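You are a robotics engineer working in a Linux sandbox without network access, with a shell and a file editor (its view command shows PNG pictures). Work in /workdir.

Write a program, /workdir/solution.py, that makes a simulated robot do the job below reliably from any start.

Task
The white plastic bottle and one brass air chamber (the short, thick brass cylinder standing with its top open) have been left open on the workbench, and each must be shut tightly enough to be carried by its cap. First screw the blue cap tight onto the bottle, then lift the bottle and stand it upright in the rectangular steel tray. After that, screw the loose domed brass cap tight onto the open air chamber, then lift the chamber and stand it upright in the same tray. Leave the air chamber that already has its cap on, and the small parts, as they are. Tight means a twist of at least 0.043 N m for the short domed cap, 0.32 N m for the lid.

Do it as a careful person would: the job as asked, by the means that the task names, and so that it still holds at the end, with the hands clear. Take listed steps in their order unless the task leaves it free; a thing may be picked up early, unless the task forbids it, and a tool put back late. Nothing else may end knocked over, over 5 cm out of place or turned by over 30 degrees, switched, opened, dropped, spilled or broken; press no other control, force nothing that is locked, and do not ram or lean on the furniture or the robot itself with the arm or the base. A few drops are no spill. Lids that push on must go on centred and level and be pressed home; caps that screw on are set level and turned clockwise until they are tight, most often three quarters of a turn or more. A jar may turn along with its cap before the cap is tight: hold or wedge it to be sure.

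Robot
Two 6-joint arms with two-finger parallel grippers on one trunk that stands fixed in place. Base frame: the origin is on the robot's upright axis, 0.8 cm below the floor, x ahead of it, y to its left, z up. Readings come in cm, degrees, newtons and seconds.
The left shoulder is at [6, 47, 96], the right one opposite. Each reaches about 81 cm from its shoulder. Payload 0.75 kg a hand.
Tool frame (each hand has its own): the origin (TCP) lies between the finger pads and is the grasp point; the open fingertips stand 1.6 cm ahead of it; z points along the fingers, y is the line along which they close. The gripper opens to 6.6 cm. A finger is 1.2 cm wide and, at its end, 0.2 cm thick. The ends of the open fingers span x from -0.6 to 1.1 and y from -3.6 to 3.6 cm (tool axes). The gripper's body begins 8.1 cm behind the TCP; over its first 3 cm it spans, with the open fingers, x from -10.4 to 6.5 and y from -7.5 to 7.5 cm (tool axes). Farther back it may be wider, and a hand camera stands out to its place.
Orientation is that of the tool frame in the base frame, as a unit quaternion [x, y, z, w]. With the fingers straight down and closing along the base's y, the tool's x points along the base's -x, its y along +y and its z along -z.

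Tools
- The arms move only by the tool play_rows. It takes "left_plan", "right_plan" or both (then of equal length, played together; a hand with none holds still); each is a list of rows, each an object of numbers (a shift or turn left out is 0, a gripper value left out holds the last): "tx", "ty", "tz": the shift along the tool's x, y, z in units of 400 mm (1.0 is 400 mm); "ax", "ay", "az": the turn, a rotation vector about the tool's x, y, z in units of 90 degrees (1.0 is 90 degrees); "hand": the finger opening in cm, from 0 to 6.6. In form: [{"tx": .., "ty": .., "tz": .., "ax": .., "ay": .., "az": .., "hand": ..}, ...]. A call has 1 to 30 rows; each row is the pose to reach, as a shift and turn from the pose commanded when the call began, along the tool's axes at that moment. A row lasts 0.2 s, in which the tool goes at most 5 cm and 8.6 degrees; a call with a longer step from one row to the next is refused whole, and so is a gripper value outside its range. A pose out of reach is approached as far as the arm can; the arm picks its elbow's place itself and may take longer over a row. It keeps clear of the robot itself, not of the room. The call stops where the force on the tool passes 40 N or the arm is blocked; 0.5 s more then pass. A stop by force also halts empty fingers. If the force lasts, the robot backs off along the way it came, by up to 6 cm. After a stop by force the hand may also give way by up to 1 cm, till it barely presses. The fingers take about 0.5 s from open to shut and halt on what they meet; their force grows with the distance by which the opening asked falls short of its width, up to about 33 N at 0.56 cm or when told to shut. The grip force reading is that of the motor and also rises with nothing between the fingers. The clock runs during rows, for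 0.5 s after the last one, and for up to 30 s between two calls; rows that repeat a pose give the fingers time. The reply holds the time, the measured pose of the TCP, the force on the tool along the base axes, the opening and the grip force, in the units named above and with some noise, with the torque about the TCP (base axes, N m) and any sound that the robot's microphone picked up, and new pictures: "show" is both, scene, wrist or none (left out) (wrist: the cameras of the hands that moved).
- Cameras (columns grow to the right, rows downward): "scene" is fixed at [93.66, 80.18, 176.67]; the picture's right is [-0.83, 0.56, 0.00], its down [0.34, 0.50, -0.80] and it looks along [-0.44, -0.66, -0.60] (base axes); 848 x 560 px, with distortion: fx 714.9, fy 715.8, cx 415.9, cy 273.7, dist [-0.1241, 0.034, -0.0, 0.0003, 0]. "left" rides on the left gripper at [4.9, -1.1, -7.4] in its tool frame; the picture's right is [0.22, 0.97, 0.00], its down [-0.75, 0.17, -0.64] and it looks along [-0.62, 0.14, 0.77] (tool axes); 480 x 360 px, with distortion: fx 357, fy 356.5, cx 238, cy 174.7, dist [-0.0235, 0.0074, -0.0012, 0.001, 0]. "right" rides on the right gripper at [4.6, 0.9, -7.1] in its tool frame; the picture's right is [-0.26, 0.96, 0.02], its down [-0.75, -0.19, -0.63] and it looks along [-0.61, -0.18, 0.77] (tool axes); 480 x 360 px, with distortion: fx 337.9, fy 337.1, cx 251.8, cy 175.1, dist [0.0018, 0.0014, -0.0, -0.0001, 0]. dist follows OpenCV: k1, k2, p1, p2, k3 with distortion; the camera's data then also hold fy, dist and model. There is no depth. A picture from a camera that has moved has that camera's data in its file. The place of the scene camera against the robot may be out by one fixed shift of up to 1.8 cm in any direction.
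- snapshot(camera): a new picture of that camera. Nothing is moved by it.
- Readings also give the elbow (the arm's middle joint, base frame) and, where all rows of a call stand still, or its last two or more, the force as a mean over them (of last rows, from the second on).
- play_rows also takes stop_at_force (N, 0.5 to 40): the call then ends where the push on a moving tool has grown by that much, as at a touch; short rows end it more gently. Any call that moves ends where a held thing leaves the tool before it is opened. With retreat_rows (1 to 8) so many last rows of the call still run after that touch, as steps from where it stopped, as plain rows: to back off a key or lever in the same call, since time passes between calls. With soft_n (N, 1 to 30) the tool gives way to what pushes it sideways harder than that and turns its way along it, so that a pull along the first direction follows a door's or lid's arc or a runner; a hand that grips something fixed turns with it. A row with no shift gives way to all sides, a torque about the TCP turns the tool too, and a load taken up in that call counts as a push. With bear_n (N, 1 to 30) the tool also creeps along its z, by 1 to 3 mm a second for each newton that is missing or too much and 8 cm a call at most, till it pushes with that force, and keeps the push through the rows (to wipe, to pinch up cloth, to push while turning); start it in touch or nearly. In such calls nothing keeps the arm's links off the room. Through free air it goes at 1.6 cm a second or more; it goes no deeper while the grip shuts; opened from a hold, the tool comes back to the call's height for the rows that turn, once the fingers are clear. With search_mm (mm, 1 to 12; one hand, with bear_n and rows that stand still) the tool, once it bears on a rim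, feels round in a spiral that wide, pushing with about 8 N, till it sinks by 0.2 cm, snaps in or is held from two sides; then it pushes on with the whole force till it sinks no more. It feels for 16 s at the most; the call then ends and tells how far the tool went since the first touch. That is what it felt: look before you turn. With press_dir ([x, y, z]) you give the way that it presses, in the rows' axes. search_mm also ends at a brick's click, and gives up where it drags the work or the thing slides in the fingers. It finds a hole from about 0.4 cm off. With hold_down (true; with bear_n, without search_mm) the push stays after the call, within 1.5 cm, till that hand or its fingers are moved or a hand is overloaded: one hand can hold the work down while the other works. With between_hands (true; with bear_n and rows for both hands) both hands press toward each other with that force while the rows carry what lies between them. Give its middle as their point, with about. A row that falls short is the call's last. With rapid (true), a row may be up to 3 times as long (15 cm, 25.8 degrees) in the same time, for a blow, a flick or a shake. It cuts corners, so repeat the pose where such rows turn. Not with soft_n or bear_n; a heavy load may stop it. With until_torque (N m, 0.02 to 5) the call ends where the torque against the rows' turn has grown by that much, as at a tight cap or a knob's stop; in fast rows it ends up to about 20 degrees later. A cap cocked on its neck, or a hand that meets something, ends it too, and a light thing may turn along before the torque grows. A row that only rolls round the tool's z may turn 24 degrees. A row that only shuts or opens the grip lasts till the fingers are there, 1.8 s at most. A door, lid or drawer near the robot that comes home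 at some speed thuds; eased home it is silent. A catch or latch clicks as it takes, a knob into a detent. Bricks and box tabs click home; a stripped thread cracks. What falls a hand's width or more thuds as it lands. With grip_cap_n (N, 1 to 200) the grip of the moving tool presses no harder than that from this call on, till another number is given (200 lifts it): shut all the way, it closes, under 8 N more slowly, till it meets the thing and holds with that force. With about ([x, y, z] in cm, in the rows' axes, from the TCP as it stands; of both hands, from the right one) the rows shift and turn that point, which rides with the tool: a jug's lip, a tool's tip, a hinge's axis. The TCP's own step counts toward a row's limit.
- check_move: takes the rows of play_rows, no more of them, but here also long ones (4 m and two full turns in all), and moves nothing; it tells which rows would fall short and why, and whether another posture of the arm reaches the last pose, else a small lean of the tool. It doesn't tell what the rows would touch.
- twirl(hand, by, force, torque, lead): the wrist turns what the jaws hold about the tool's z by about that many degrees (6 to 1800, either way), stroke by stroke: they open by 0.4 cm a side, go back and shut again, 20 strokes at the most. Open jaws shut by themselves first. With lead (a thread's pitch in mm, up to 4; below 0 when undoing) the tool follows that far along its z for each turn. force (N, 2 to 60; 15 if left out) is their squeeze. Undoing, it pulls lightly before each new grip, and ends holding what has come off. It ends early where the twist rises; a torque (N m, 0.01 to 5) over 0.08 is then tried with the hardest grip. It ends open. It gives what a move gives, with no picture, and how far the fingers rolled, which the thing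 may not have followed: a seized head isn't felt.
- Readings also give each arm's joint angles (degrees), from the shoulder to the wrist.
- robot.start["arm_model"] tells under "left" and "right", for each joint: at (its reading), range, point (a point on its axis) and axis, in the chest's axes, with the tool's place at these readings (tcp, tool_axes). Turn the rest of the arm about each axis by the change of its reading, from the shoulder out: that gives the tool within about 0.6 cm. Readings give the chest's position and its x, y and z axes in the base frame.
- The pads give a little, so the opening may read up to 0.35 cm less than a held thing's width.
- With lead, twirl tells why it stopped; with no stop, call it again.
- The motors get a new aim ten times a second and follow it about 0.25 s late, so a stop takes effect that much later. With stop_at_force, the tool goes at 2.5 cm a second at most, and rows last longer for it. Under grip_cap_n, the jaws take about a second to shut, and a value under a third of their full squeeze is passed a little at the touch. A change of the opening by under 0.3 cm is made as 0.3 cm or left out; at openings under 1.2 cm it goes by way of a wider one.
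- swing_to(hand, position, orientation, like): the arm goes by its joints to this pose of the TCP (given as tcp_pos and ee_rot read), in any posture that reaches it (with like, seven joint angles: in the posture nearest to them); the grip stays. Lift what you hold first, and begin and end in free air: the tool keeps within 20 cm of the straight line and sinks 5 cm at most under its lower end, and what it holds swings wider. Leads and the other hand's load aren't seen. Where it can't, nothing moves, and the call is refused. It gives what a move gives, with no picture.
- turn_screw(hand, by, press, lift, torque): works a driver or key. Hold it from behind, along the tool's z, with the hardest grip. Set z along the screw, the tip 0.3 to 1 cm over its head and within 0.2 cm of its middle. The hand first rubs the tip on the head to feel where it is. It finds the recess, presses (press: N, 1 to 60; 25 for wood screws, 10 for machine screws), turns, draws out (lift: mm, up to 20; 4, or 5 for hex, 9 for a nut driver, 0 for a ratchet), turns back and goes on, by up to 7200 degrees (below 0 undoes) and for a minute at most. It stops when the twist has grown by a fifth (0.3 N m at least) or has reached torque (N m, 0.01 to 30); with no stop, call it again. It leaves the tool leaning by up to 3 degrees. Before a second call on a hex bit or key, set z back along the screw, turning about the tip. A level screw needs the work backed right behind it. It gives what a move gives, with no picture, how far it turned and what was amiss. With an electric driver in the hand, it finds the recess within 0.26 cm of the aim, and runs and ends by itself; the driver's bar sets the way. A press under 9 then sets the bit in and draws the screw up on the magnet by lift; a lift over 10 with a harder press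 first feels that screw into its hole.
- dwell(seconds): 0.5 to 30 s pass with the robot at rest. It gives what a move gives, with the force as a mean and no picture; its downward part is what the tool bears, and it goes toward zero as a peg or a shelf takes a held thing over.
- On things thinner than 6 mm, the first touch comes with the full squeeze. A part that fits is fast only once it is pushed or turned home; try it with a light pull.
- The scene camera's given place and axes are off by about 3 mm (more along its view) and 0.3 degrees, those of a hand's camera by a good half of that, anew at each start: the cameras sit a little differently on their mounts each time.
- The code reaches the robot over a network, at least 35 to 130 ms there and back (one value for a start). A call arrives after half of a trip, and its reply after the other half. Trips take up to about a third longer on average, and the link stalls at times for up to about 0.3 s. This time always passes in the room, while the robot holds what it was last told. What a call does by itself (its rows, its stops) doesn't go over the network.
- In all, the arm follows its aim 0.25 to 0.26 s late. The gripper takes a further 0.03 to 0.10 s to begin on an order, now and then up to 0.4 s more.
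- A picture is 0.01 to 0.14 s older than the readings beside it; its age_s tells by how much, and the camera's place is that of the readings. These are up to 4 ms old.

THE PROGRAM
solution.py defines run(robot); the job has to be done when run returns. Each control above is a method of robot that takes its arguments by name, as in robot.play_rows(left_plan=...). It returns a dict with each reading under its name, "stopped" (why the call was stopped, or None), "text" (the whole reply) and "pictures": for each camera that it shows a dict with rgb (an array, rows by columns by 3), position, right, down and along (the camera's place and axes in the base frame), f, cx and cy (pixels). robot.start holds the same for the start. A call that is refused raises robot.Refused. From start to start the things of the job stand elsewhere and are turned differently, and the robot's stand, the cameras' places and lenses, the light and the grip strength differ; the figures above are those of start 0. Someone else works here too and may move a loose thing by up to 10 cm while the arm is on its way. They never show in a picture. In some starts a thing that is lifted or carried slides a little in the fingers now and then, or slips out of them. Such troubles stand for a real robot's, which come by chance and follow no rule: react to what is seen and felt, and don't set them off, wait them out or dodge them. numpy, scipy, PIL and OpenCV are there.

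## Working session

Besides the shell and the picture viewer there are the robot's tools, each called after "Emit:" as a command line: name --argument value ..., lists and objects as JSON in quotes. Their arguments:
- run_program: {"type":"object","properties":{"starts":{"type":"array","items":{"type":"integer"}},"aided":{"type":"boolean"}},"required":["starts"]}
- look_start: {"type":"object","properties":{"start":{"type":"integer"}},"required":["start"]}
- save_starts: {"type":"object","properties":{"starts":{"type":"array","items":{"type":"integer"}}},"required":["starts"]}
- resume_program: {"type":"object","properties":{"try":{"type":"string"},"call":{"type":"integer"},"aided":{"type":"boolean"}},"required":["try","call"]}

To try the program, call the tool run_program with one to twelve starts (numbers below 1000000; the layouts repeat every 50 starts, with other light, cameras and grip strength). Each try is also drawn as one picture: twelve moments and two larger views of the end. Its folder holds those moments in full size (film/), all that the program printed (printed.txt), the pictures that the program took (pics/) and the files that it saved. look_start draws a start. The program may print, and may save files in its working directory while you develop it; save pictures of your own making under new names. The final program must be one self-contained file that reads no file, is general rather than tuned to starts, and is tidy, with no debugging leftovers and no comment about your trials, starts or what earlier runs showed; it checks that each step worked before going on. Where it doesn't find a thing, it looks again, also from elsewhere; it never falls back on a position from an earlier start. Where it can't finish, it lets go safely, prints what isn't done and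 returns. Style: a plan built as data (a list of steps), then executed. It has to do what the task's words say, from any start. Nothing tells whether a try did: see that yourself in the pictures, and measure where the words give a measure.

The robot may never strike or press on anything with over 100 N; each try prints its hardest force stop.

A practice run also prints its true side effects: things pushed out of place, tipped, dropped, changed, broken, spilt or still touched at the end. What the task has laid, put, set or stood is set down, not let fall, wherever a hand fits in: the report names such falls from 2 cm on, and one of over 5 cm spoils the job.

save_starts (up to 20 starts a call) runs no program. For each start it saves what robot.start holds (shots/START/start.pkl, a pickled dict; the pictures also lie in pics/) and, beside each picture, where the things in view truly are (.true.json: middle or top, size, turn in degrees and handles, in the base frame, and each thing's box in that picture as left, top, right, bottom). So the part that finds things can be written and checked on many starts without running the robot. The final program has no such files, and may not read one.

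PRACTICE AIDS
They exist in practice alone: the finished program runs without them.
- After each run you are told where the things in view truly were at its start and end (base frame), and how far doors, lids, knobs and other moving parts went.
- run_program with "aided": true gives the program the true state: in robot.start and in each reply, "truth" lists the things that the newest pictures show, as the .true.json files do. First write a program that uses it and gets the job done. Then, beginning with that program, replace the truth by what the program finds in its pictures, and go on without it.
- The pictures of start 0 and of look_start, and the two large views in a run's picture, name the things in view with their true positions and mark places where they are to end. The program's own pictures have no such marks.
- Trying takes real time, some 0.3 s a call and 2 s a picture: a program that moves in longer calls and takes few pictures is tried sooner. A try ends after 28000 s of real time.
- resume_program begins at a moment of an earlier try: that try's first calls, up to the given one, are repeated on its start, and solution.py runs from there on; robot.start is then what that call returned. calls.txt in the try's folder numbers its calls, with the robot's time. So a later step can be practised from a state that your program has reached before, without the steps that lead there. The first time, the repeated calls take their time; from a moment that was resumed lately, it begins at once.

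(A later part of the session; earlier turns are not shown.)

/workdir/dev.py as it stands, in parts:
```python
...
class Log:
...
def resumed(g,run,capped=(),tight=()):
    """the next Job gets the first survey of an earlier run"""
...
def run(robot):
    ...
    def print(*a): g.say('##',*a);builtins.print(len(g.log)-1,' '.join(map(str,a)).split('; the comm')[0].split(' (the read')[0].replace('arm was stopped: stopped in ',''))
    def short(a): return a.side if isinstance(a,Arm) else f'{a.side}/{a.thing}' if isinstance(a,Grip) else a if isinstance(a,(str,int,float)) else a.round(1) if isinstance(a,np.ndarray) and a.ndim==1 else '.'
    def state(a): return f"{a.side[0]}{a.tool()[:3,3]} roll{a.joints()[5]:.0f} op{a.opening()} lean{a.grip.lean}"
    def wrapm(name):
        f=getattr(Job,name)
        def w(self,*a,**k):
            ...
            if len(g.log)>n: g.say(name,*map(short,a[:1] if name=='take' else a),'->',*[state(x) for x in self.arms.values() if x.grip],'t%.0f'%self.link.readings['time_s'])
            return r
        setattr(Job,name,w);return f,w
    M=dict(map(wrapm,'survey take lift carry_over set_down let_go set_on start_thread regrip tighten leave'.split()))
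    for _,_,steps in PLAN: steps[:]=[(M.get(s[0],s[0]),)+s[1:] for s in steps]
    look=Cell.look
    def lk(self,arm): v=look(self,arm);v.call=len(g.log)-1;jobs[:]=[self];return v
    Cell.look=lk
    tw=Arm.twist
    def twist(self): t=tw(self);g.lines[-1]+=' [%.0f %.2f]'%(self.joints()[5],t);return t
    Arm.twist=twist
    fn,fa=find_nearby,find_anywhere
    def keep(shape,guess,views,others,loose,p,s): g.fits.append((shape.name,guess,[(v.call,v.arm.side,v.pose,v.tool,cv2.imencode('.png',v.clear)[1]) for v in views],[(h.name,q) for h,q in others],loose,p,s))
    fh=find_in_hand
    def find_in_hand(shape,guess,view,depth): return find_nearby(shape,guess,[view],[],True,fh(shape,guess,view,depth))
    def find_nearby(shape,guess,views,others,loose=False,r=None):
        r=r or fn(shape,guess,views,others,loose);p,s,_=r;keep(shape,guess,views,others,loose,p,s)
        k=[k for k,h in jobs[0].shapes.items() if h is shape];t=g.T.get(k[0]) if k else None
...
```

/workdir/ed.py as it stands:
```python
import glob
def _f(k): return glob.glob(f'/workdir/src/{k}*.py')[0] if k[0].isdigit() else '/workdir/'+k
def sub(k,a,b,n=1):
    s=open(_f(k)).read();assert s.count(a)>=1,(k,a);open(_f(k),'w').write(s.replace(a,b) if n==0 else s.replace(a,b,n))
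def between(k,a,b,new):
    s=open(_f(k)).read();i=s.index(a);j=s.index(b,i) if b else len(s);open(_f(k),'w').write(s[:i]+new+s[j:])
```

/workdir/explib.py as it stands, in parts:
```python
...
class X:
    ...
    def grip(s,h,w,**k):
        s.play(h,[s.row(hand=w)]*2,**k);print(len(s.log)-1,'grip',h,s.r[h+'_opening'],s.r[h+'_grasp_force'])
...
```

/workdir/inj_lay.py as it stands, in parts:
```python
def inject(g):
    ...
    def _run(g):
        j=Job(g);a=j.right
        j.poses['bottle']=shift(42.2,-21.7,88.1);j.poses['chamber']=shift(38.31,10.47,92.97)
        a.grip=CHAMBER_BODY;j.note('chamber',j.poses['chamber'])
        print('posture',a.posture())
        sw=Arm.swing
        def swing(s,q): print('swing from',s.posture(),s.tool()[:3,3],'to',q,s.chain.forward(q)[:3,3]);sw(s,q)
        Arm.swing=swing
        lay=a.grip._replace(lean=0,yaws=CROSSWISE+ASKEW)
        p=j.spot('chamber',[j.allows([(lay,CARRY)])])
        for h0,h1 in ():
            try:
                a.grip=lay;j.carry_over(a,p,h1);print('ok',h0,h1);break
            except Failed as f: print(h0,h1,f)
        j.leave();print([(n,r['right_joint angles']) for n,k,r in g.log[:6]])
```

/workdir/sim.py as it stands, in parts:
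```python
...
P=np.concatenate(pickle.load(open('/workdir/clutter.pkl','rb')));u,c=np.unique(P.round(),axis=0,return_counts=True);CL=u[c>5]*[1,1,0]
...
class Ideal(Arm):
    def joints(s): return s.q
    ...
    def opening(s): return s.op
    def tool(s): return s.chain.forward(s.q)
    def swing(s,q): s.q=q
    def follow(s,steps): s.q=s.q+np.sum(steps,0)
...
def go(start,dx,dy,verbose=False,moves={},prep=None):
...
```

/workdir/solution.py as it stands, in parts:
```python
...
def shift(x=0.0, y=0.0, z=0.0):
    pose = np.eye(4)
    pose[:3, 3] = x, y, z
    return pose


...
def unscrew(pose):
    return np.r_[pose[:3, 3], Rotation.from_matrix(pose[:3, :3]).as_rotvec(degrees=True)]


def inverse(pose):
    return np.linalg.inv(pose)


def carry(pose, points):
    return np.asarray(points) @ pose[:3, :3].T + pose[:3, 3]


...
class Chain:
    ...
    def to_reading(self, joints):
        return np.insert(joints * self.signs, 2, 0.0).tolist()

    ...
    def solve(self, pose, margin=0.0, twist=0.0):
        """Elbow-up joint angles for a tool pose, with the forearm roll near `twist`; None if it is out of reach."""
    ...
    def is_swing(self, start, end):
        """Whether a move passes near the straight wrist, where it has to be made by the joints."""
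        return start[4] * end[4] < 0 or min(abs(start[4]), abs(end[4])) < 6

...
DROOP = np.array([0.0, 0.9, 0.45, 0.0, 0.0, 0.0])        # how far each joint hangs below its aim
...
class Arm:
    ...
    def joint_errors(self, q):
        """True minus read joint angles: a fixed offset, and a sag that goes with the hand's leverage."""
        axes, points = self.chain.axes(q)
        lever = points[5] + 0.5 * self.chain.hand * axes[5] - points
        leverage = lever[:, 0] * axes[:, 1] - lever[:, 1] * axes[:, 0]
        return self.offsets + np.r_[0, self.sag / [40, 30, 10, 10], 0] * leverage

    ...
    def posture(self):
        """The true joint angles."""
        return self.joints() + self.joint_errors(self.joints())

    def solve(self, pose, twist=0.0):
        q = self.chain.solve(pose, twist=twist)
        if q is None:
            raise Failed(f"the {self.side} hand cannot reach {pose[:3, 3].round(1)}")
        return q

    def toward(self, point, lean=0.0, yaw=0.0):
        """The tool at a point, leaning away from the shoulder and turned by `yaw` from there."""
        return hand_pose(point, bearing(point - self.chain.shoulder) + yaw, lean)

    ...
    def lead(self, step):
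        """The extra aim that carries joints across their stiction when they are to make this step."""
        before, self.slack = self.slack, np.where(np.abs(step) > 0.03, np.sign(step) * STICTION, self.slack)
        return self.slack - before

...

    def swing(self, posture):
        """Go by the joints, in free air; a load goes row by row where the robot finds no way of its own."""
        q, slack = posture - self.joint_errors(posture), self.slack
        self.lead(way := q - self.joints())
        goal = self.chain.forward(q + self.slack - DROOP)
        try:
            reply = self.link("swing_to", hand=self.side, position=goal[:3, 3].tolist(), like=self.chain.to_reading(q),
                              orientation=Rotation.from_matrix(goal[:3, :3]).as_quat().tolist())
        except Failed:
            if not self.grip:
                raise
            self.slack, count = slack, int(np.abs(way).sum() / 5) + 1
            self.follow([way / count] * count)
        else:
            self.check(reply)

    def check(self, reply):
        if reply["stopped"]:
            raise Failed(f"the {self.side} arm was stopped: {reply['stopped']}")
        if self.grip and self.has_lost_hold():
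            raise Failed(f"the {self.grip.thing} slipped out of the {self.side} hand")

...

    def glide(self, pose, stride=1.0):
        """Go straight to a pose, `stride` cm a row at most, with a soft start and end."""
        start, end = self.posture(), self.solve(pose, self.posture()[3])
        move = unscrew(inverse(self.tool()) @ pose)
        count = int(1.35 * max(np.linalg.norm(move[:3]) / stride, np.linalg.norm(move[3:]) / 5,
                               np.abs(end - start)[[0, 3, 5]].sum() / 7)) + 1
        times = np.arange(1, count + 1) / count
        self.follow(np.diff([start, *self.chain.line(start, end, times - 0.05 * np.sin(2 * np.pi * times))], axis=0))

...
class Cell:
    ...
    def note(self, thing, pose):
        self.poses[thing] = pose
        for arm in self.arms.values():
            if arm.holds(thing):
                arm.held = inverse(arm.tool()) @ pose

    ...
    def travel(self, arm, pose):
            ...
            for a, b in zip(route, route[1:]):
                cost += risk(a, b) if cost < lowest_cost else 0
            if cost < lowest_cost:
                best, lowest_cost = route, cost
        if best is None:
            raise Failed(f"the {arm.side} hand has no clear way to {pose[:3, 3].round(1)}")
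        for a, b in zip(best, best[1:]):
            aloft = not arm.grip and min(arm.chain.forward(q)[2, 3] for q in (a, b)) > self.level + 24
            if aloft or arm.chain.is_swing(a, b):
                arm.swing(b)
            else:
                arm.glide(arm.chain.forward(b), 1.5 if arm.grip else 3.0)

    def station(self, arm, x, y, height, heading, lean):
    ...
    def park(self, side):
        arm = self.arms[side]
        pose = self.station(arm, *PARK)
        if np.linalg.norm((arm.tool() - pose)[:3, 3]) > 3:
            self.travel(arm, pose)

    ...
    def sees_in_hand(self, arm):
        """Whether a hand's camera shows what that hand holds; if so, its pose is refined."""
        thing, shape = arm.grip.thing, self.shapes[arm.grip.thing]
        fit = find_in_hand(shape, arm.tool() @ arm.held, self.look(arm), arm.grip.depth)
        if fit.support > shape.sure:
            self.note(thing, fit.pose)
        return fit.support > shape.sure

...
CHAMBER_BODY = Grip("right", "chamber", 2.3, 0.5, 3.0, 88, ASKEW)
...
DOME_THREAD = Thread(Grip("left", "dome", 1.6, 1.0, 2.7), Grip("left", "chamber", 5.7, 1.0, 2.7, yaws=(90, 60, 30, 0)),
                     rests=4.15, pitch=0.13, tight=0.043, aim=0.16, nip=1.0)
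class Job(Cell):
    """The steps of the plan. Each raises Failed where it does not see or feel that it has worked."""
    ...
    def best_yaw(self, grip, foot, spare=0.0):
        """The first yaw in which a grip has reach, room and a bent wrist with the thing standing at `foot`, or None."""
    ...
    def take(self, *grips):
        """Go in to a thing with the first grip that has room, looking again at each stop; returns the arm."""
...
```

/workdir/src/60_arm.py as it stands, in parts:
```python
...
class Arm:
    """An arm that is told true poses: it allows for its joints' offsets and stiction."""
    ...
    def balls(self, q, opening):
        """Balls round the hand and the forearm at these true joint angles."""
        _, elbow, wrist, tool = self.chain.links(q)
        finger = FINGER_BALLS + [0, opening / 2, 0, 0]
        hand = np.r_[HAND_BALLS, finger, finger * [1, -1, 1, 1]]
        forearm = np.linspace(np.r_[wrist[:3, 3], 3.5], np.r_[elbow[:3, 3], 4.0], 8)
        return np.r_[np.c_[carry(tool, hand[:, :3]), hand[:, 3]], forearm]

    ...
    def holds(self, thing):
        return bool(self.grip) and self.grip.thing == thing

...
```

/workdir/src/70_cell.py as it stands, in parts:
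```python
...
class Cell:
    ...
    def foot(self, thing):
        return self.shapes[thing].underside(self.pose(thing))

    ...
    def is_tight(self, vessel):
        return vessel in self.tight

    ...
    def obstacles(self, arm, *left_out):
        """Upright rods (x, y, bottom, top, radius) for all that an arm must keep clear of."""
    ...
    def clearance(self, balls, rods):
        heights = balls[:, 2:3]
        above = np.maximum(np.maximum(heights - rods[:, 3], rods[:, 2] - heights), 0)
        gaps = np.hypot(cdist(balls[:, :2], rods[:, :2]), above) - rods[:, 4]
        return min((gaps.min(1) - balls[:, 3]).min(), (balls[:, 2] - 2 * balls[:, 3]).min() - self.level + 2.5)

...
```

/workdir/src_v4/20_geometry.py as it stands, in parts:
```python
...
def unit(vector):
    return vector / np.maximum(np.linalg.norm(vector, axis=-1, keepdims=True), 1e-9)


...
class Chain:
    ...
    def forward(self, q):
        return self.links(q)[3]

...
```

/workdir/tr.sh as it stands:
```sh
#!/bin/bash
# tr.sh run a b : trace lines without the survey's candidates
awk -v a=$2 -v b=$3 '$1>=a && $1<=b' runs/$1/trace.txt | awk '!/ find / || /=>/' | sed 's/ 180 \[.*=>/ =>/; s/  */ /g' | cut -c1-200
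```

Emit:
run_program --starts '[46,47,48,49]'

```text
start 46: the program ran to its end; ended at 681 s after 431 calls; force stops 0; side effects: none; picture: runs/049_start46/film.png
truly, at the start (base frame, cm): bottle of cleaning concentrate middle [41.6, -2.3, 97.3], turned -137.0 degrees; parts tray top [48.2, -29.7, 89.3], turned -87.0 degrees; air chamber middle [52.5, 19.7, 91.0], turned -178.0 degrees; lid middle [46.3, 11.4, 89.7], turned -84.0 degrees; short domed cap middle [47.7, 26.6, 90.8], turned -84.0 degrees; steel parts tray middle [48.2, -29.7, 90.0], turned -87.0 degrees; threaded pipe nipple middle [63.0, 12.8, 89.5], turned -71.0 degrees; threaded pipe nipple middle [63.6, 11.7, 89.5], turned -71.0 degrees; threaded pipe nipple middle [64.3, 10.6, 89.5], turned -71.0 degrees; threaded pipe nipple middle [64.8, 9.2, 89.5], turned -75.0 degrees; threaded pipe nipple middle [65.0, 7.9, 89.5], turned -75.0 degrees; threaded pipe nipple middle [66.9, 14.9, 89.5], turned -67.0 degrees; threaded pipe nipple middle [65.7, 6.8, 89.5], turned -74.0 degrees
truly, at the end (base frame, cm): bottle of cleaning concentrate middle [48.9, -26.8, 97.7], turned -163.0 degrees; parts tray top [48.2, -29.7, 89.3], turned -87.0 degrees; air chamber middle [47.1, -34.2, 91.4], turned -62.0 degrees; lid middle [48.9, -26.8, 105.6], turned 38.0 degrees; short domed cap middle [47.1, -34.2, 94.9], turned -152.0 degrees; parts scale tare button middle [33.8, 69.9, 90.8], slid to -0.0 (shut 0.0, open 0.2); steel parts tray middle [48.2, -29.7, 90.0], turned -87.0 degrees
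truly, parts that move: parts scale tare button slides from 0 (shut) to 2 (open) mm: -0 at the start, -0 to -0 on the way, -0 at the end; cleaner timer turns from 0 (shut) to 270 (open) degrees: 0 at the start, 0 to 0 on the way, 0 at the end; clamp ram slides from 0 (shut) to 32 (open) mm: 0 at the start, 0 to 0 on the way, 0 at the end; clamp lever turns from 0 (shut) to 90 (open) degrees: 0 at the start, 0 to 0 on the way, 0 at the end; sealing pad slides from 0 (shut) to 13 (open) mm: -0 at the start, -0 to -0 on the way, -0 at the end; vent button slides from 0 (shut) to 4 (open) mm: -0 at the start, -0 to -0 on the way, -0 at the end; hand pump slides from 0 (shut) to 40 (open) mm: -0 at the start, -0 to -0 on the way, -0 at the end; gauge needle turns from 0 (shut) to 275 (open) degrees: -0 at the start, -0 to -0 on the way, -0 at the end
the blue cap is tight at 0.56 N m
the domed cap is tight at 0.21 N m
the capped air chamber slid in the fingers

start 47: the program ran to its end; ended at 637 s after 393 calls; force stops 0; side effects: none; picture: runs/049_start47/film.png
truly, at the start (base frame, cm): bottle of cleaning concentrate middle [47.5, -0.7, 97.1], turned 135.0 degrees; parts tray top [48.0, -27.7, 89.1], turned -22.0 degrees; air chamber middle [62.2, 23.1, 90.8], turned -116.0 degrees; lid middle [49.2, 11.2, 89.5], turned -97.0 degrees; steel parts tray middle [48.0, -27.7, 89.8], turned -22.0 degrees; short domed cap middle [54.0, 25.7, 90.7], turned -97.0 degrees
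truly, at the end (base frame, cm): bottle of cleaning concentrate middle [51.4, -28.5, 97.5], turned 93.0 degrees; parts tray top [48.0, -27.7, 89.1], turned -22.0 degrees; air chamber middle [43.6, -27.3, 91.2], turned 24.0 degrees; short domed cap middle [43.6, -27.3, 94.8], turned -107.0 degrees; lid middle [51.4, -28.5, 105.5], turned 111.0 degrees; steel parts tray middle [48.0, -27.7, 89.8], turned -22.0 degrees; clamp ram middle [64.7, -44.1, 105.7], slid to 0.0 (shut 0.0, open 3.2)
truly, parts that move: clamp ram slides from 0 (shut) to 32 (open) mm: 0 at the start, 0 to 0 on the way, 0 at the end; clamp lever turns from 0 (shut) to 90 (open) degrees: 0 at the start, 0 to 0 on the way, 0 at the end; sealing pad slides from 0 (shut) to 13 (open) mm: -0 at the start, -0 to -0 on the way, -0 at the end; hand pump slides from 0 (shut) to 40 (open) mm: -0 at the start, -0 to -0 on the way, -0 at the end; vent button slides from 0 (shut) to 4 (open) mm: -0 at the start, -0 to -0 on the way, -0 at the end; gauge needle turns from 0 (shut) to 275 (open) degrees: -0 at the start, -0 to -0 on the way, -0 at the end
the blue cap is tight at 0.64 N m
the domed cap is tight at 0.25 N m

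start 48: the program ran to its end; ended at 632 s after 378 calls; force stops 0; side effects: none; picture: runs/049_start48/film.png
truly, at the start (base frame, cm): bottle of cleaning concentrate middle [37.0, -11.1, 95.4], turned -120.0 degrees; parts tray top [50.3, -27.0, 87.4], turned 76.0 degrees; air chamber middle [55.1, 7.9, 89.1], turned 93.0 degrees; lid middle [42.6, -2.4, 87.8], turned -96.0 degrees; short domed cap middle [47.3, 12.1, 89.0], turned -96.0 degrees; steel parts tray middle [50.3, -27.0, 88.1], turned 76.0 degrees; threaded pipe nipple middle [60.7, -13.6, 87.7], turned -86.0 degrees; threaded pipe nipple middle [60.7, -12.3, 87.7], turned -87.0 degrees; threaded pipe nipple middle [60.2, -9.7, 87.7], turned -87.0 degrees; threaded pipe nipple middle [60.6, -11.0, 87.7], turned -86.0 degrees; threaded pipe nipple middle [61.3, -14.8, 87.7], turned -86.0 degrees; threaded pipe nipple middle [60.3, -8.4, 87.7], turned -87.0 degrees; threaded pipe nipple middle [60.1, -7.0, 87.7], turned -83.0 degrees; threaded pipe nipple middle [59.6, -5.8, 87.7], turned -83.0 degrees; knurled ring nut middle [61.5, -18.4, 87.4], turned -80.0 degrees; threaded pipe nipple middle [59.3, -4.5, 87.7], turned -83.0 degrees
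truly, at the end (base frame, cm): bottle of cleaning concentrate middle [51.9, -23.9, 95.8], turned -158.0 degrees; parts tray top [50.3, -27.0, 87.4], turned 76.0 degrees; air chamber middle [47.8, -30.8, 89.5], turned -78.0 degrees; short domed cap middle [47.8, -30.8, 93.1], turned 20.0 degrees; parts scale tare button middle [42.7, 57.4, 89.0], slid to -0.0 (shut 0.0, open 0.2); lid middle [51.9, -23.9, 103.8], turned 120.0 degrees; clamp ram middle [58.6, -57.5, 104.0], slid to 0.0 (shut 0.0, open 3.2); clamp lever middle [60.8, -55.5, 108.1], turned to 0.0 degrees (shut 0.0, open 90.0); steel parts tray middle [50.3, -27.0, 88.1], turned 76.0 degrees; sealing pad middle [58.6, -57.5, 97.3], slid to -0.0 (shut 0.0, open 1.3)
truly, parts that move: parts scale tare button slides from 0 (shut) to 2 (open) mm: -0 at the start, -0 to -0 on the way, -0 at the end; cleaner timer turns from 0 (shut) to 270 (open) degrees: 0 at the start, 0 to 0 on the way, 0 at the end; clamp ram slides from 0 (shut) to 32 (open) mm: 0 at the start, 0 to 0 on the way, 0 at the end; clamp lever turns from 0 (shut) to 90 (open) degrees: 0 at the start, 0 to 0 on the way, 0 at the end; sealing pad slides from 0 (shut) to 13 (open) mm: -0 at the start, -0 to -0 on the way, -0 at the end; gauge needle turns from 0 (shut) to 275 (open) degrees: -0 at the start, -0 to -0 on the way, -0 at the end; hand pump slides from 0 (shut) to 40 (open) mm: -0 at the start, -0 to -0 on the way, -0 at the end
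the blue cap is tight at 0.55 N m
the domed cap is tight at 0.21 N m

start 49: the program ran to its end; ended at 918 s after 579 calls; force stops 0; side effects: none; picture: runs/049_start49/film.png
truly, at the start (base frame, cm): bottle of cleaning concentrate middle [46.2, -0.8, 95.8], turned 150.0 degrees; parts tray top [32.6, -14.6, 87.8], turned 136.0 degrees; air chamber middle [52.2, 14.8, 89.5], turned 52.0 degrees; short domed cap middle [41.9, 18.3, 89.3], turned -95.0 degrees; steel parts tray middle [32.6, -14.6, 88.5], turned 136.0 degrees; lid middle [37.6, 3.7, 88.2], turned -95.0 degrees; threaded pipe nipple middle [55.3, -3.3, 88.0], turned -86.0 degrees; threaded pipe nipple middle [54.7, 0.7, 88.0], turned -82.0 degrees; threaded pipe nipple middle [54.3, 1.9, 88.0], turned -82.0 degrees; threaded pipe nipple middle [55.3, -2.0, 88.0], turned -86.0 degrees; threaded pipe nipple middle [55.8, -5.8, 88.0], turned -85.0 degrees; threaded pipe nipple middle [55.7, -4.5, 88.0], turned -85.0 degrees; threaded pipe nipple middle [55.9, -7.1, 88.0], turned -85.0 degrees; knurled ring nut middle [54.8, -12.9, 87.8], turned -136.0 degrees; threaded pipe nipple middle [55.1, -0.6, 88.0], turned -82.0 degrees; threaded pipe nipple middle [56.5, -8.3, 88.0], turned -85.0 degrees
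truly, at the end (base frame, cm): bottle of cleaning concentrate middle [30.5, -11.9, 96.2], turned 156.0 degrees; parts tray top [32.6, -14.6, 87.8], turned 136.0 degrees; air chamber middle [38.7, 10.4, 89.5], turned -119.0 degrees; lid middle [30.5, -11.9, 104.1], turned 137.0 degrees; clamp ram middle [54.6, -51.1, 104.4], slid to 0.0 (shut 0.0, open 3.2); clamp lever middle [56.8, -49.1, 108.4], turned to 0.0 degrees (shut 0.0, open 90.0); sealing pad middle [54.6, -51.1, 97.7], slid to -0.0 (shut 0.0, open 1.3); hand pump middle [52.7, -61.0, 99.7], slid to -0.0 (shut 0.0, open 4.0); steel parts tray middle [32.6, -14.6, 88.5], turned 136.0 degrees; vent button middle [52.1, -56.4, 90.6], slid to -0.0 (shut 0.0, open 0.4); short domed cap middle [38.7, 10.4, 93.1], turned -9.0 degrees
truly, parts that move: clamp ram slides from 0 (shut) to 32 (open) mm: 0 at the start, 0 to 0 on the way, 0 at the end; clamp lever turns from 0 (shut) to 90 (open) degrees: 0 at the start, 0 to 0 on the way, 0 at the end; sealing pad slides from 0 (shut) to 13 (open) mm: -0 at the start, -0 to -0 on the way, -0 at the end; vent button slides from 0 (shut) to 4 (open) mm: -0 at the start, -0 to -0 on the way, -0 at the end; parts scale tare button slides from 0 (shut) to 2 (open) mm: -0 at the start, -0 to -0 on the way, -0 at the end; cleaner timer turns from 0 (shut) to 270 (open) degrees: 0 at the start, 0 to 0 on the way, 0 at the end; hand pump slides from 0 (shut) to 40 (open) mm: -0 at the start, -0 to -0 on the way, -0 at the end
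the blue cap is tight at 0.71 N m
the air chamber is not seen where it should be
swing_to was refused: it found no way there; nothing moved
swing_to was refused: it found no way there; nothing moved
swing_to was refused: it found no way there; nothing moved
swing_to was refused: it found no way there; nothing moved
not done: screw the domed cap tight; stand the air chamber in the tray
```

View /workdir/runs/049_start49/film.png

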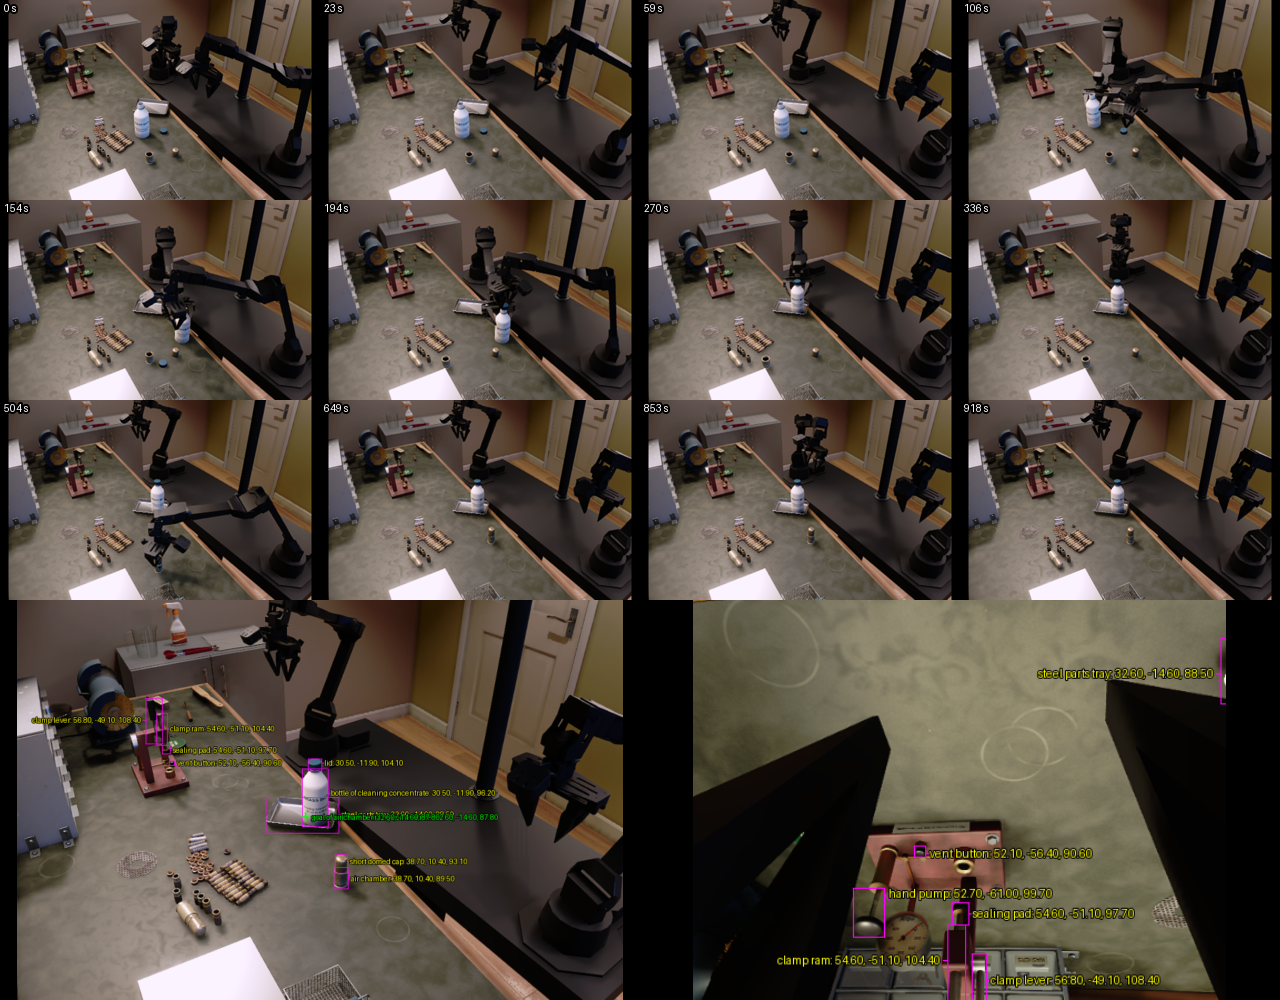

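```bash
cd /workdir && ls runs/049_start49 runs/049_start49/film && awk '{print $1,$2,substr($4,1,2)}' runs/049_start49/calls.txt | sed -n 335,375p | tr '\n' ';'; cat t_dist.py | head -20
```

```text
runs/049_start49:
calls.txt
film
film.png
pics
printed.txt
solution.py

runs/049_start49/film:
00_0s.png
01_23s.png
02_59s.png
03_106s.png
04_154s.png
05_194s.png
06_270s.png
07_336s.png
08_504s.png
09_649s.png
10_853s.png
11_918s.png
335 545.2 pl;336 547.0 sw;337 547.1 sn;338 548.6 pl;339 550.4 pl;340 551.9 pl;341 553.2 pl;342 555.5 pl;343 557.5 pl;344 559.4 sw;345 561.0 pl;346 562.1 pl;347 563.7 sw;348 564.8 dw;349 564.9 sn;350 566.3 sw;351 567.4 dw;352 567.4 sn;353 569.5 sw;354 570.6 dw;355 570.7 sn;356 573.5 sw;357 574.5 dw;358 574.6 sn;359 578.0 sw;360 579.1 dw;361 579.2 sn;362 581.2 sw;363 582.3 dw;364 582.4 sn;365 584.0 sw;366 585.1 dw;367 585.1 sn;368 586.8 sw;369 587.9 dw;370 587.9 sn;371 589.6 sw;372 591.2 sw;373 592.2 dw;374 592.3 sn;375 593.8 sw;import json,glob,numpy as np,sys
N={'bottle of cleaning concentrate':'B','lid':'L','air chamber':'C','short domed cap':'D','parts tray':'T'}
def lay(s):
    d={}
    for f in glob.glob(f'shots/{s}/pics/*.true.json'):
        for t in json.load(open(f))['things']:
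            if t['name'] in N: d[N[t['name']]]=np.r_[(t.get('centre') or t['top'])[:2],t['yaw']]
    return d
S=sorted(int(p.split('/')[1]) for p in glob.glob('shots/*'))
if __name__=='__main__':
  for k in range(36):
    ss=[s for s in S if s%50==k]
    print(k,*['%d:(%.0f %.0f %.0f)'%(s,*(lay(s)['L']+[0,0,90])) for s in ss],end=' | ' if len(ss)<2 else '\n')
```

Emit:
save_starts --starts '[36,37,38,39,40,41,42,43,44,45,46,47,48,49]'

```text
shots/36: start.pkl, pics/000_scene.true.json, pics/000_right.true.json, pics/000_left.true.json
shots/37: start.pkl, pics/000_scene.true.json, pics/000_right.true.json, pics/000_left.true.json
shots/38: start.pkl, pics/000_scene.true.json, pics/000_right.true.json, pics/000_left.true.json
shots/39: start.pkl, pics/000_scene.true.json, pics/000_right.true.json, pics/000_left.true.json
shots/40: start.pkl, pics/000_scene.true.json, pics/000_right.true.json, pics/000_left.true.json
shots/41: start.pkl, pics/000_scene.true.json, pics/000_right.true.json, pics/000_left.true.json
shots/42: start.pkl, pics/000_scene.true.json, pics/000_right.true.json, pics/000_left.true.json
shots/43: start.pkl, pics/000_scene.true.json, pics/000_right.true.json, pics/000_left.true.json
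shots/44: start.pkl, pics/000_scene.true.json, pics/000_right.true.json, pics/000_left.true.json
shots/45: start.pkl, pics/000_scene.true.json, pics/000_right.true.json, pics/000_left.true.json
shots/46: start.pkl, pics/000_scene.true.json, pics/000_right.true.json, pics/000_left.true.json
shots/47: start.pkl, pics/000_scene.true.json, pics/000_right.true.json, pics/000_left.true.json
shots/48: start.pkl, pics/000_scene.true.json, pics/000_right.true.json, pics/000_left.true.json
shots/49: start.pkl, pics/000_scene.true.json, pics/000_right.true.json, pics/000_left.true.json
```

```bash
cd /workdir && export OMP_NUM_THREADS=1 OPENBLAS_NUM_THREADS=1 && awk '{print $1,$2,substr($4,1,2)}' runs/049_start49/calls.txt | sed -n 322,345p | tr '\n' ';'; echo; cat > t_sw.py <<'E'
from sim import *
J=[]
def sw(s,q):
    j=J[-1]
    if s.side=='right' and j.left.holds('chamber'):
        rods=j.obstacles(s);qs=np.linspace(s.q,q,30);P=np.array([s.chain.forward(x)[:3,3] for x in qs]);d=unit(P[-1]-P[0])
        print('  swing',s.q.round(),P[0].round(1),'->',q.round(),P[-1].round(1),'gap %.1f'%min(j.clearance(s.balls(x,s.op),rods) for x in qs),'dip %.1f'%(min(P[0,2],P[-1,2])-P[:,2].min()),'off %.1f'%np.linalg.norm(np.cross(P-P[0],d),axis=1).max(),'bottle',j.foot('bottle')[:2].round(1),'ch',j.foot('chamber').round(1))
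    s.q=q
Ideal.swing=sw
gl=Arm.glide
def glide(s,p,*a):
    gl(s,p,*a)
    if s.side=='right' and J[-1].left.holds('chamber') and not J[-1].is_tight('chamber') and a[0]>1: print('  glide',s.q.round(),p[:3,3].round(1))
Ideal.glide=glide
for a in sys.argv[1:]: print(go(*map(int,(a+':0:0').split(':')[:3]),False,{'C':np.array([5,4])} if a=='49' else {},prep=J.append))
E
python t_sw.py 49 49:0 39 21 7 41
```

```text
322 528.0 pl;323 529.2 pl;324 532.7 pl;325 532.8 sn;326 533.6 pl;327 534.4 pl;328 535.5 pl;329 536.9 pl;330 537.0 sn;331 542.5 pl;332 542.5 sn;333 544.0 pl;334 544.1 sn;335 545.2 pl;336 547.0 sw;337 547.1 sn;338 548.6 pl;339 550.4 pl;340 551.9 pl;341 553.2 pl;342 555.5 pl;343 557.5 pl;344 559.4 sw;345 561.0 pl;
  glide [ 69. -33. 134.  16.  34.  -3.] [ 14.7 -15.8 105.4]
  swing [ 69. -33. 134.  16.  34.  -3.] [ 14.7 -15.8 105.4] -> [ 70.  30. 111.  29. -52. -18.] [32.8  4.6 95.5] gap -0.7 dip 0.0 off 4.9 bottle [ 30.6 -11.9] ch [38.  10.  92.9]
49:0:0 ok lifts9 least 4.8 5.4 6s
  glide [ 69. -33. 134.  16.  34.  -3.] [ 14.7 -15.8 105.4]
  swing [ 69. -33. 134.  16.  34.  -3.] [ 14.7 -15.8 105.4] -> [ 70.  30. 111.  29. -52. -18.] [32.8  4.6 95.5] gap -0.7 dip 0.0 off 4.9 bottle [ 30.6 -11.9] ch [38.  10.  92.9]
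49:0:0 ok lifts9 least 4.8 5.4 6s
  glide [ 78. -34. 133.  -0.  38.   9.] [ 12.6 -16.1 105.4]
  swing [ 78. -34. 133.  -0.  38.   9.] [ 12.6 -16.1 105.4] -> [ 67.  28. 114.   0. -50.   0.] [29.   6.1 95.5] gap 0.6 dip 0.0 off 4.4 bottle [ 32.8 -11. ] ch [32.  13.  92.9]
39:0:0 ok lifts8 least 5.0 5.4 6s
  glide [ 61. -30. 130.   0.  36.   9.] [ 22.4 -17.7 105.4]
  swing [ 61. -30. 130.   0.  36.   9.] [ 22.4 -17.7 105.4] -> [ 61.  28. 114.   0. -50.  -0.] [34.3  3.5 95.5] gap 1.7 dip 0.0 off 3.4 bottle [ 39.6 -13.4] ch [38.  10.  92.9]
21:0:0 ok lifts7 least 4.8 5.4 5s
  glide [ 61. -30. 129.  -0.  37.   9.] [ 22.4 -17.7 105.8]
  swing [ 61. -30. 129.  -0.  37.   9.] [ 22.4 -17.7 105.8] -> [ 61.  27. 114.   0. -49.   0.] [34.3  3.5 95.9] gap 1.8 dip 0.0 off 3.4 bottle [ 41.3 -22.1] ch [38.  10.  93.3]
7:0:0 ok lifts9 least 4.6 5.3 5s
  glide [ 61. -30. 129.   0.  38.   9.] [ 22.4 -17.7 106.1]
  swing [ 61. -30. 129.   0.  38.   9.] [ 22.4 -17.7 106.1] -> [ 61.  27. 114.   0. -49.   0.] [34.3  3.5 96.2] gap 0.2 dip 0.0 off 3.3 bottle [ 42.3 -10.8] ch [38.  10.  93.6]
41:0:0 ok lifts8 least 4.4 5.2 5s
```

```bash
cd /workdir && cat > inj_x.py <<'E'
def run(robot):
    np.set_printoptions(precision=0,suppress=True,linewidth=200)
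    j=Job(robot);j.park('left');j.park('right');a=j.right;rng=np.random.default_rng(1);n=0
    while n<24:
        lean=(88,0)[n%2]+rng.uniform(-3,10)*(n%2)
        p=np.r_[rng.uniform(28,40),rng.uniform(-12,8),j.level+rng.uniform(28,34)] if n%2==0 else np.r_[rng.uniform(18,30),rng.uniform(-42,-20),j.level+30]
        q=a.chain.solve(a.toward(p,lean,rng.choice([0,15,-15,30,-30] if n%2==0 else [0,30,-90])),3)
        if q is None or not a.chain.is_swing(a.posture(),q): continue
        n+=1;q0=a.posture();t=j.link.readings['time_s']
        try: a.glide(a.chain.forward(q),3.0)
        except Failed as f: print(f)
        print(q0[3:],q[3:],'err',a.posture()-q,'t%.1f'%(j.link.readings['time_s']-t))
        if abs(a.posture()-q).max()>20: a.swing(q)
E
cat src/*.py inj_x.py > solution.py
```

```text
(no output)
```

Emit:
run_program --starts '[49]' --aided true

```text
start 49: the program ran to its end; ended at 208 s after 44 calls; force stops 0; side effects: none; picture: runs/051_start49/film.png
truly, at the start (base frame, cm): bottle of cleaning concentrate middle [46.2, -0.8, 95.8], turned 150.0 degrees; parts tray top [32.6, -14.6, 87.8], turned 136.0 degrees; air chamber middle [52.2, 14.8, 89.5], turned 52.0 degrees; short domed cap middle [41.9, 18.3, 89.3], turned -95.0 degrees; steel parts tray middle [32.6, -14.6, 88.5], turned 136.0 degrees; lid middle [37.6, 3.7, 88.2], turned -95.0 degrees; threaded pipe nipple middle [55.3, -3.3, 88.0], turned -86.0 degrees; threaded pipe nipple middle [54.7, 0.7, 88.0], turned -82.0 degrees; threaded pipe nipple middle [54.3, 1.9, 88.0], turned -82.0 degrees; threaded pipe nipple middle [55.3, -2.0, 88.0], turned -86.0 degrees; threaded pipe nipple middle [55.8, -5.8, 88.0], turned -85.0 degrees; threaded pipe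 nipple middle [55.7, -4.5, 88.0], turned -85.0 degrees; threaded pipe nipple middle [55.9, -7.1, 88.0], turned -85.0 degrees; knurled ring nut middle [54.8, -12.9, 87.8], turned -136.0 degrees; threaded pipe nipple middle [55.1, -0.6, 88.0], turned -82.0 degrees; threaded pipe nipple middle [56.5, -8.3, 88.0], turned -85.0 degrees
truly, at the end (base frame, cm): bottle of cleaning concentrate middle [46.2, -0.8, 95.8], turned 150.0 degrees; parts tray top [32.6, -14.6, 87.8], turned 136.0 degrees; air chamber middle [52.2, 14.8, 89.5], turned 52.0 degrees; steel parts tray middle [32.6, -14.6, 88.5], turned 136.0 degrees; clamp lever middle [56.8, -49.1, 108.4], turned to 0.0 degrees (shut 0.0, open 90.0); short domed cap middle [41.9, 18.3, 89.3], turned -95.0 degrees; clamp ram middle [54.6, -51.1, 104.4], slid to 0.0 (shut 0.0, open 3.2); sealing pad middle [54.6, -51.1, 97.7], slid to -0.0 (shut 0.0, open 1.3)
truly, parts that move: clamp ram slides from 0 (shut) to 32 (open) mm: 0 at the start, 0 to 0 on the way, 0 at the end; clamp lever turns from 0 (shut) to 90 (open) degrees: 0 at the start, 0 to 0 on the way, 0 at the end; sealing pad slides from 0 (shut) to 13 (open) mm: -0 at the start, -0 to -0 on the way, -0 at the end; vent button slides from 0 (shut) to 4 (open) mm: -0 at the start, -0 to -0 on the way, -0 at the end
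[  0. 111.  17.] [-75. -25.  72.] err [-0.  1.  0.  1.  0. -1.] t6.6
[-73. -25.  71.] [  0. 108.  -0.] err [-0. -1. -0.  0. -0. -1.] t6.8
[  0. 108.  -1.] [ 81. -46. -76.] err [-0.  1. -0.  2.  1. -1.] t9.3
[ 83. -45. -77.] [  0. 106.   0.] err [-0. -2.  1.  0. -1. -1.] t8.9
[  0. 105.  -0.] [ -0. -16.   0.] err [-0.  1. -0. -2.  1.  2.] t5.1
[ -2. -15.   2.] [ -1. 111.  90.] err [ 0. -0.  0.  0. -1.  0.] t7.5
[ -1. 110.  90.] [-79. -46.  72.] err [-0.  0.  0. -0.  0. -0.] t8.7
[-79. -46.  72.] [  0. 105.   0.] err [-0. -1. -0.  0. -0. -1.] t8.0
[  0. 105.  -1.] [ 77. -23. -75.] err [-1.  1. -0. -3.  1.  4.] t8.8
[ 74. -22. -71.] [  0. 110.  -0.] err [ 0. -2.  0. -0. -0.  1.] t8.5
[ -0. 110.   0.] [-62. -26.  59.] err [-0.  1.  0. -0.  0.  1.] t6.4
[-62. -26.  60.] [ -4. 111.  91.] err [-0. -1.  0.  0. -1. -0.] t8.2
[ -4. 110.  91.] [ 86. -44. -83.] err [-0.  1.  0. -1.  1.  2.] t12.1
[ 85. -43. -81.] [  0. 110.  -0.] err [ 0. -2. -0.  0. -0.  0.] t9.4
[  0. 109.   0.] [-86. -43.  82.] err [-0.  1.  1.  1.  0. -1.] t8.5
[-85. -43.  81.] [  0. 114.  -0.] err [-1. -1. -0.  0. -0. -1.] t7.7
[  0. 114.  -1.] [ 81. -49. -75.] err [-0.  1.  0.  0.  1. -0.] t8.4
the right hand cannot reach [ 20. -31. 117.]
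[ 82. -49. -75.] [-10. 113.  95.] err [  18.   17.   19.   92. -162. -170.] t0.0
[-10. 113.  95.] [ 56. -29. -52.] err [-0.  1.  0. -2.  1.  2.] t9.9
[ 54. -28. -50.] [-10. 112.  92.] err [-0. -1.  0.  0. -1.  0.] t9.7
[ -9. 111.  92.] [ 79. -45. -72.] err [ 0.  1.  0. -1.  0.  1.] t12.3
[ 78. -45. -71.] [  2. 111.  89.] err [ 0. -1. -0. -0. -1. -0.] t12.5
[  2. 111.  89.] [ 60. -27. -56.] err [-1.  1.  0.  1.  1. -0.] t11.0
[ 61. -26. -56.] [ -2. 115. -29.] err [ 1. -2.  0. -0. -1.  1.] t5.5
```

```bash
cd /workdir && python - <<'E'
from ed import *
between('60','    def swing(self, posture):','    def check(self','''    def swing(self, posture):
        """Let the robot go by its joints through free air; tells whether it found a way."""
        q, slack = posture - self.joint_errors(posture), self.slack
        self.lead(q - self.joints())
        goal = self.chain.forward(q + self.slack - DROOP)
        try:
            reply = self.link("swing_to", hand=self.side, position=goal[:3, 3].tolist(), like=self.chain.to_reading(q),
                              orientation=Rotation.from_matrix(goal[:3, :3]).as_quat().tolist())
        except Failed:
            self.slack = slack
            return False
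        self.check(reply)
        return True

''')
between('60','    def glide(self','        count = int(1.35','''    def glide(self, pose, stride=1.0, twist=None):
        """Go straight to a pose, `stride` cm a row at most, starting and ending softly; `twist` is the forearm's."""
        start = self.posture()
        end, move = self.solve(pose, start[3] if twist is None else twist), unscrew(inverse(self.tool()) @ pose)
''')
sub('70','''            if aloft or arm.chain.is_swing(a, b):
                arm.swing(b)
            else:
                arm.glide(arm.chain.forward(b), 1.5 if arm.grip else 3.0)
''','''            if not ((aloft or arm.chain.is_swing(a, b)) and arm.swing(b)):
                arm.glide(arm.chain.forward(b), 1.5 if arm.grip else 3.0, twist=b[3])
''')
sub('sim.py','def swing(s,q): s.q=q','def swing(s,q): s.q=q;return True')
sub('t_sw.py','    s.q=q\n','    s.q=q;return True\n')
sub('t_sw.py','def glide(s,p,*a):\n    gl(s,p,*a)','def glide(s,p,*a,**k):\n    gl(s,p,*a,**k)')
sub('dev.py',"    tw=Arm.twist\n","""    sw=Arm.swing
    def swing(self,q):
        r=sw(self,q)
        if not r: j=jobs[0];print('REFUSED',self.side,self.posture().round(),self.tool()[:3,3].round(1),'->',q.round(),self.chain.forward(q)[:3,3].round(1),'gaps',np.array([j.clearance(self.balls(x,self.opening()),j.obstacles(self,self.grip and self.grip.thing)) for x in np.linspace(self.posture(),q,8)]).round(1))
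        return r
    Arm.swing=swing
    tw=Arm.twist
""")
E
cat src/*.py | awk 'length>120'; cat src/*.py dev.py > solution.py
```

```text
(no output)
```

Emit:
run_program --starts '[49]' --aided true

```text
start 49: the program ran to its end; ended at 544 s after 338 calls; force stops 0; side effects: none; picture: runs/052_start49/film.png
truly, at the start (base frame, cm): bottle of cleaning concentrate middle [46.2, -0.8, 95.8], turned 150.0 degrees; parts tray top [32.6, -14.6, 87.8], turned 136.0 degrees; air chamber middle [52.2, 14.8, 89.5], turned 52.0 degrees; short domed cap middle [41.9, 18.3, 89.3], turned -95.0 degrees; steel parts tray middle [32.6, -14.6, 88.5], turned 136.0 degrees; lid middle [37.6, 3.7, 88.2], turned -95.0 degrees; threaded pipe nipple middle [55.3, -3.3, 88.0], turned -86.0 degrees; threaded pipe nipple middle [54.7, 0.7, 88.0], turned -82.0 degrees; threaded pipe nipple middle [54.3, 1.9, 88.0], turned -82.0 degrees; threaded pipe nipple middle [55.3, -2.0, 88.0], turned -86.0 degrees; threaded pipe nipple middle [55.8, -5.8, 88.0], turned -85.0 degrees; threaded pipe nipple middle [55.7, -4.5, 88.0], turned -85.0 degrees; threaded pipe nipple middle [55.9, -7.1, 88.0], turned -85.0 degrees; knurled ring nut middle [54.8, -12.9, 87.8], turned -136.0 degrees; threaded pipe nipple middle [55.1, -0.6, 88.0], turned -82.0 degrees; threaded pipe nipple middle [56.5, -8.3, 88.0], turned -85.0 degrees
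truly, at the end (base frame, cm): bottle of cleaning concentrate middle [31.0, -12.0, 96.2], turned 156.0 degrees; parts tray top [32.6, -14.6, 87.8], turned 136.0 degrees; air chamber middle [34.3, -18.8, 89.9], turned -103.0 degrees; lid middle [31.0, -12.0, 104.1], turned 136.0 degrees; short domed cap middle [34.3, -18.8, 93.5], turned -97.0 degrees; clamp ram middle [54.6, -51.1, 104.4], slid to 0.0 (shut 0.0, open 3.2); clamp lever middle [56.8, -49.1, 108.4], turned to 0.0 degrees (shut 0.0, open 90.0); sealing pad middle [54.6, -51.1, 97.7], slid to -0.0 (shut 0.0, open 1.3); hand pump middle [52.7, -61.0, 99.7], slid to -0.0 (shut 0.0, open 4.0); steel parts tray middle [32.6, -14.6, 88.5], turned 136.0 degrees; vent button middle [52.1, -56.4, 90.6], slid to -0.0 (shut 0.0, open 0.4)
truly, parts that move: clamp ram slides from 0 (shut) to 32 (open) mm: 0 at the start, 0 to 0 on the way, 0 at the end; clamp lever turns from 0 (shut) to 90 (open) degrees: 0 at the start, 0 to 0 on the way, 0 at the end; sealing pad slides from 0 (shut) to 13 (open) mm: -0 at the start, -0 to -0 on the way, -0 at the end; vent button slides from 0 (shut) to 4 (open) mm: -0 at the start, -0 to -0 on the way, -0 at the end; parts scale tare button slides from 0 (shut) to 2 (open) mm: -0 at the start, -0 to -0 on the way, -0 at the end; cleaner timer turns from 0 (shut) to 270 (open) degrees: 0 at the start, 0 to 0 on the way, 0 at the end; hand pump slides from 0 (shut) to 40 (open) mm: -0 at the start, -0 to -0 on the way, -0 at the end
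163 the blue cap is tight at 0.52 N m
294 the domed cap is tight at 0.26 N m
```

```bash
cd /workdir && ./tr.sh 052_start49 268 286 | cut -c1-150; grep "see capped bottle" runs/052_start49/trace.txt | tail -2; cat > inj_lay.py <<'E'
def inject(g):
    global _run
    resumed(g,'052_start49',capped=('bottle','chamber'),tight=('bottle',))
    def _run(g):
        j=Job(g);a=j.left
        j.poses['bottle']=shift(30.5,-11.9,j.level+.4);j.poses['chamber']=shift(*carry(a.tool(),(0,0,6.7)))
        a.grip=DOME_THREAD.cap;j.note('chamber',j.poses['chamber']);print(j.sees_in_hand(a),j.foot('chamber'),j.right.posture(),j.right.tool()[:3,3])
        sw=Arm.swing
        def swing(s,q): print('swing from',s.posture().round(),s.tool()[:3,3],'to',q.round(),s.chain.forward(q)[:3,3]);return sw(s,q)
        Arm.swing=swing
        print('yaw',j.best_yaw(CHAMBER_BODY,j.foot('chamber')))
        j.take(CHAMBER_BODY)
E
cat src/*.py dev.py inj_lay.py > solution.py
```

```text
270 see capped air chamber 0.82 [48.93 14.86 87.31] moved [-0.07 0.02 0.13] tilt 0.7 | true [48.9, 15.3, 89.5] -43.0 0
273 regrip left/chamber -> l[49.03 14.78 94.02] roll-149 op2.57 lean0.0 t439
275 see capped air chamber 0.82 [49. 14.79 89.03] moved [ 0.09 -0.05 0.12] tilt 1.8 | true [49.0, 15.3, 91.1] -43.0 0
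275 lift left -> l[49. 14.74 95.62] roll-150 op2.57 lean0.0 t440
276 carry_over left [38. 10. 87.2] -> l[37.94 10.11 95.94] roll-89 op2.57 lean0.0 t445
277 see capped air chamber 0.84 [38. 10.27 89.36] moved [-0.02 0.03 0. ] tilt 2.9 | true [38.1, 10.7, 91.3] -116.0 2
278 carry_over left [38. 10. 87.2] 5.5 -> l[38.02 9.93 99.29] roll-89 op2.57 lean0.0 t447
279 see capped air chamber 0.85 [38.09 10.07 92.72] moved [0.07 0.02 0.02] tilt 2.5 | true [38.1, 10.4, 94.7] -116.0 1
283 see capped air chamber 0.78 [38.4 10.12 92.38] moved [ 0.3 0.04 -0.36] tilt 3.5 | true [38.1, 10.4, 94.7] -116.0 1
286 see capped air chamber 0.76 [38.38 10.05 92.29] moved [-0.03 -0.07 -0.09] tilt 2.2 | true [38.1, 10.4, 94.7] -116.0 1
194   see capped bottle 0.78 [ 30.86 -12.38  87.62] moved [ 0.12 -0.27  0.06] tilt 0.2 | true [31.0, -12.0, 96.2] 156.0 0
337   see capped bottle 0.80 [ 30.89 -12.39  87.62] moved [ 0.03 -0.02  0.  ] tilt 0.2 | true [31.0, -12.0, 96.2] 156.0 0
```

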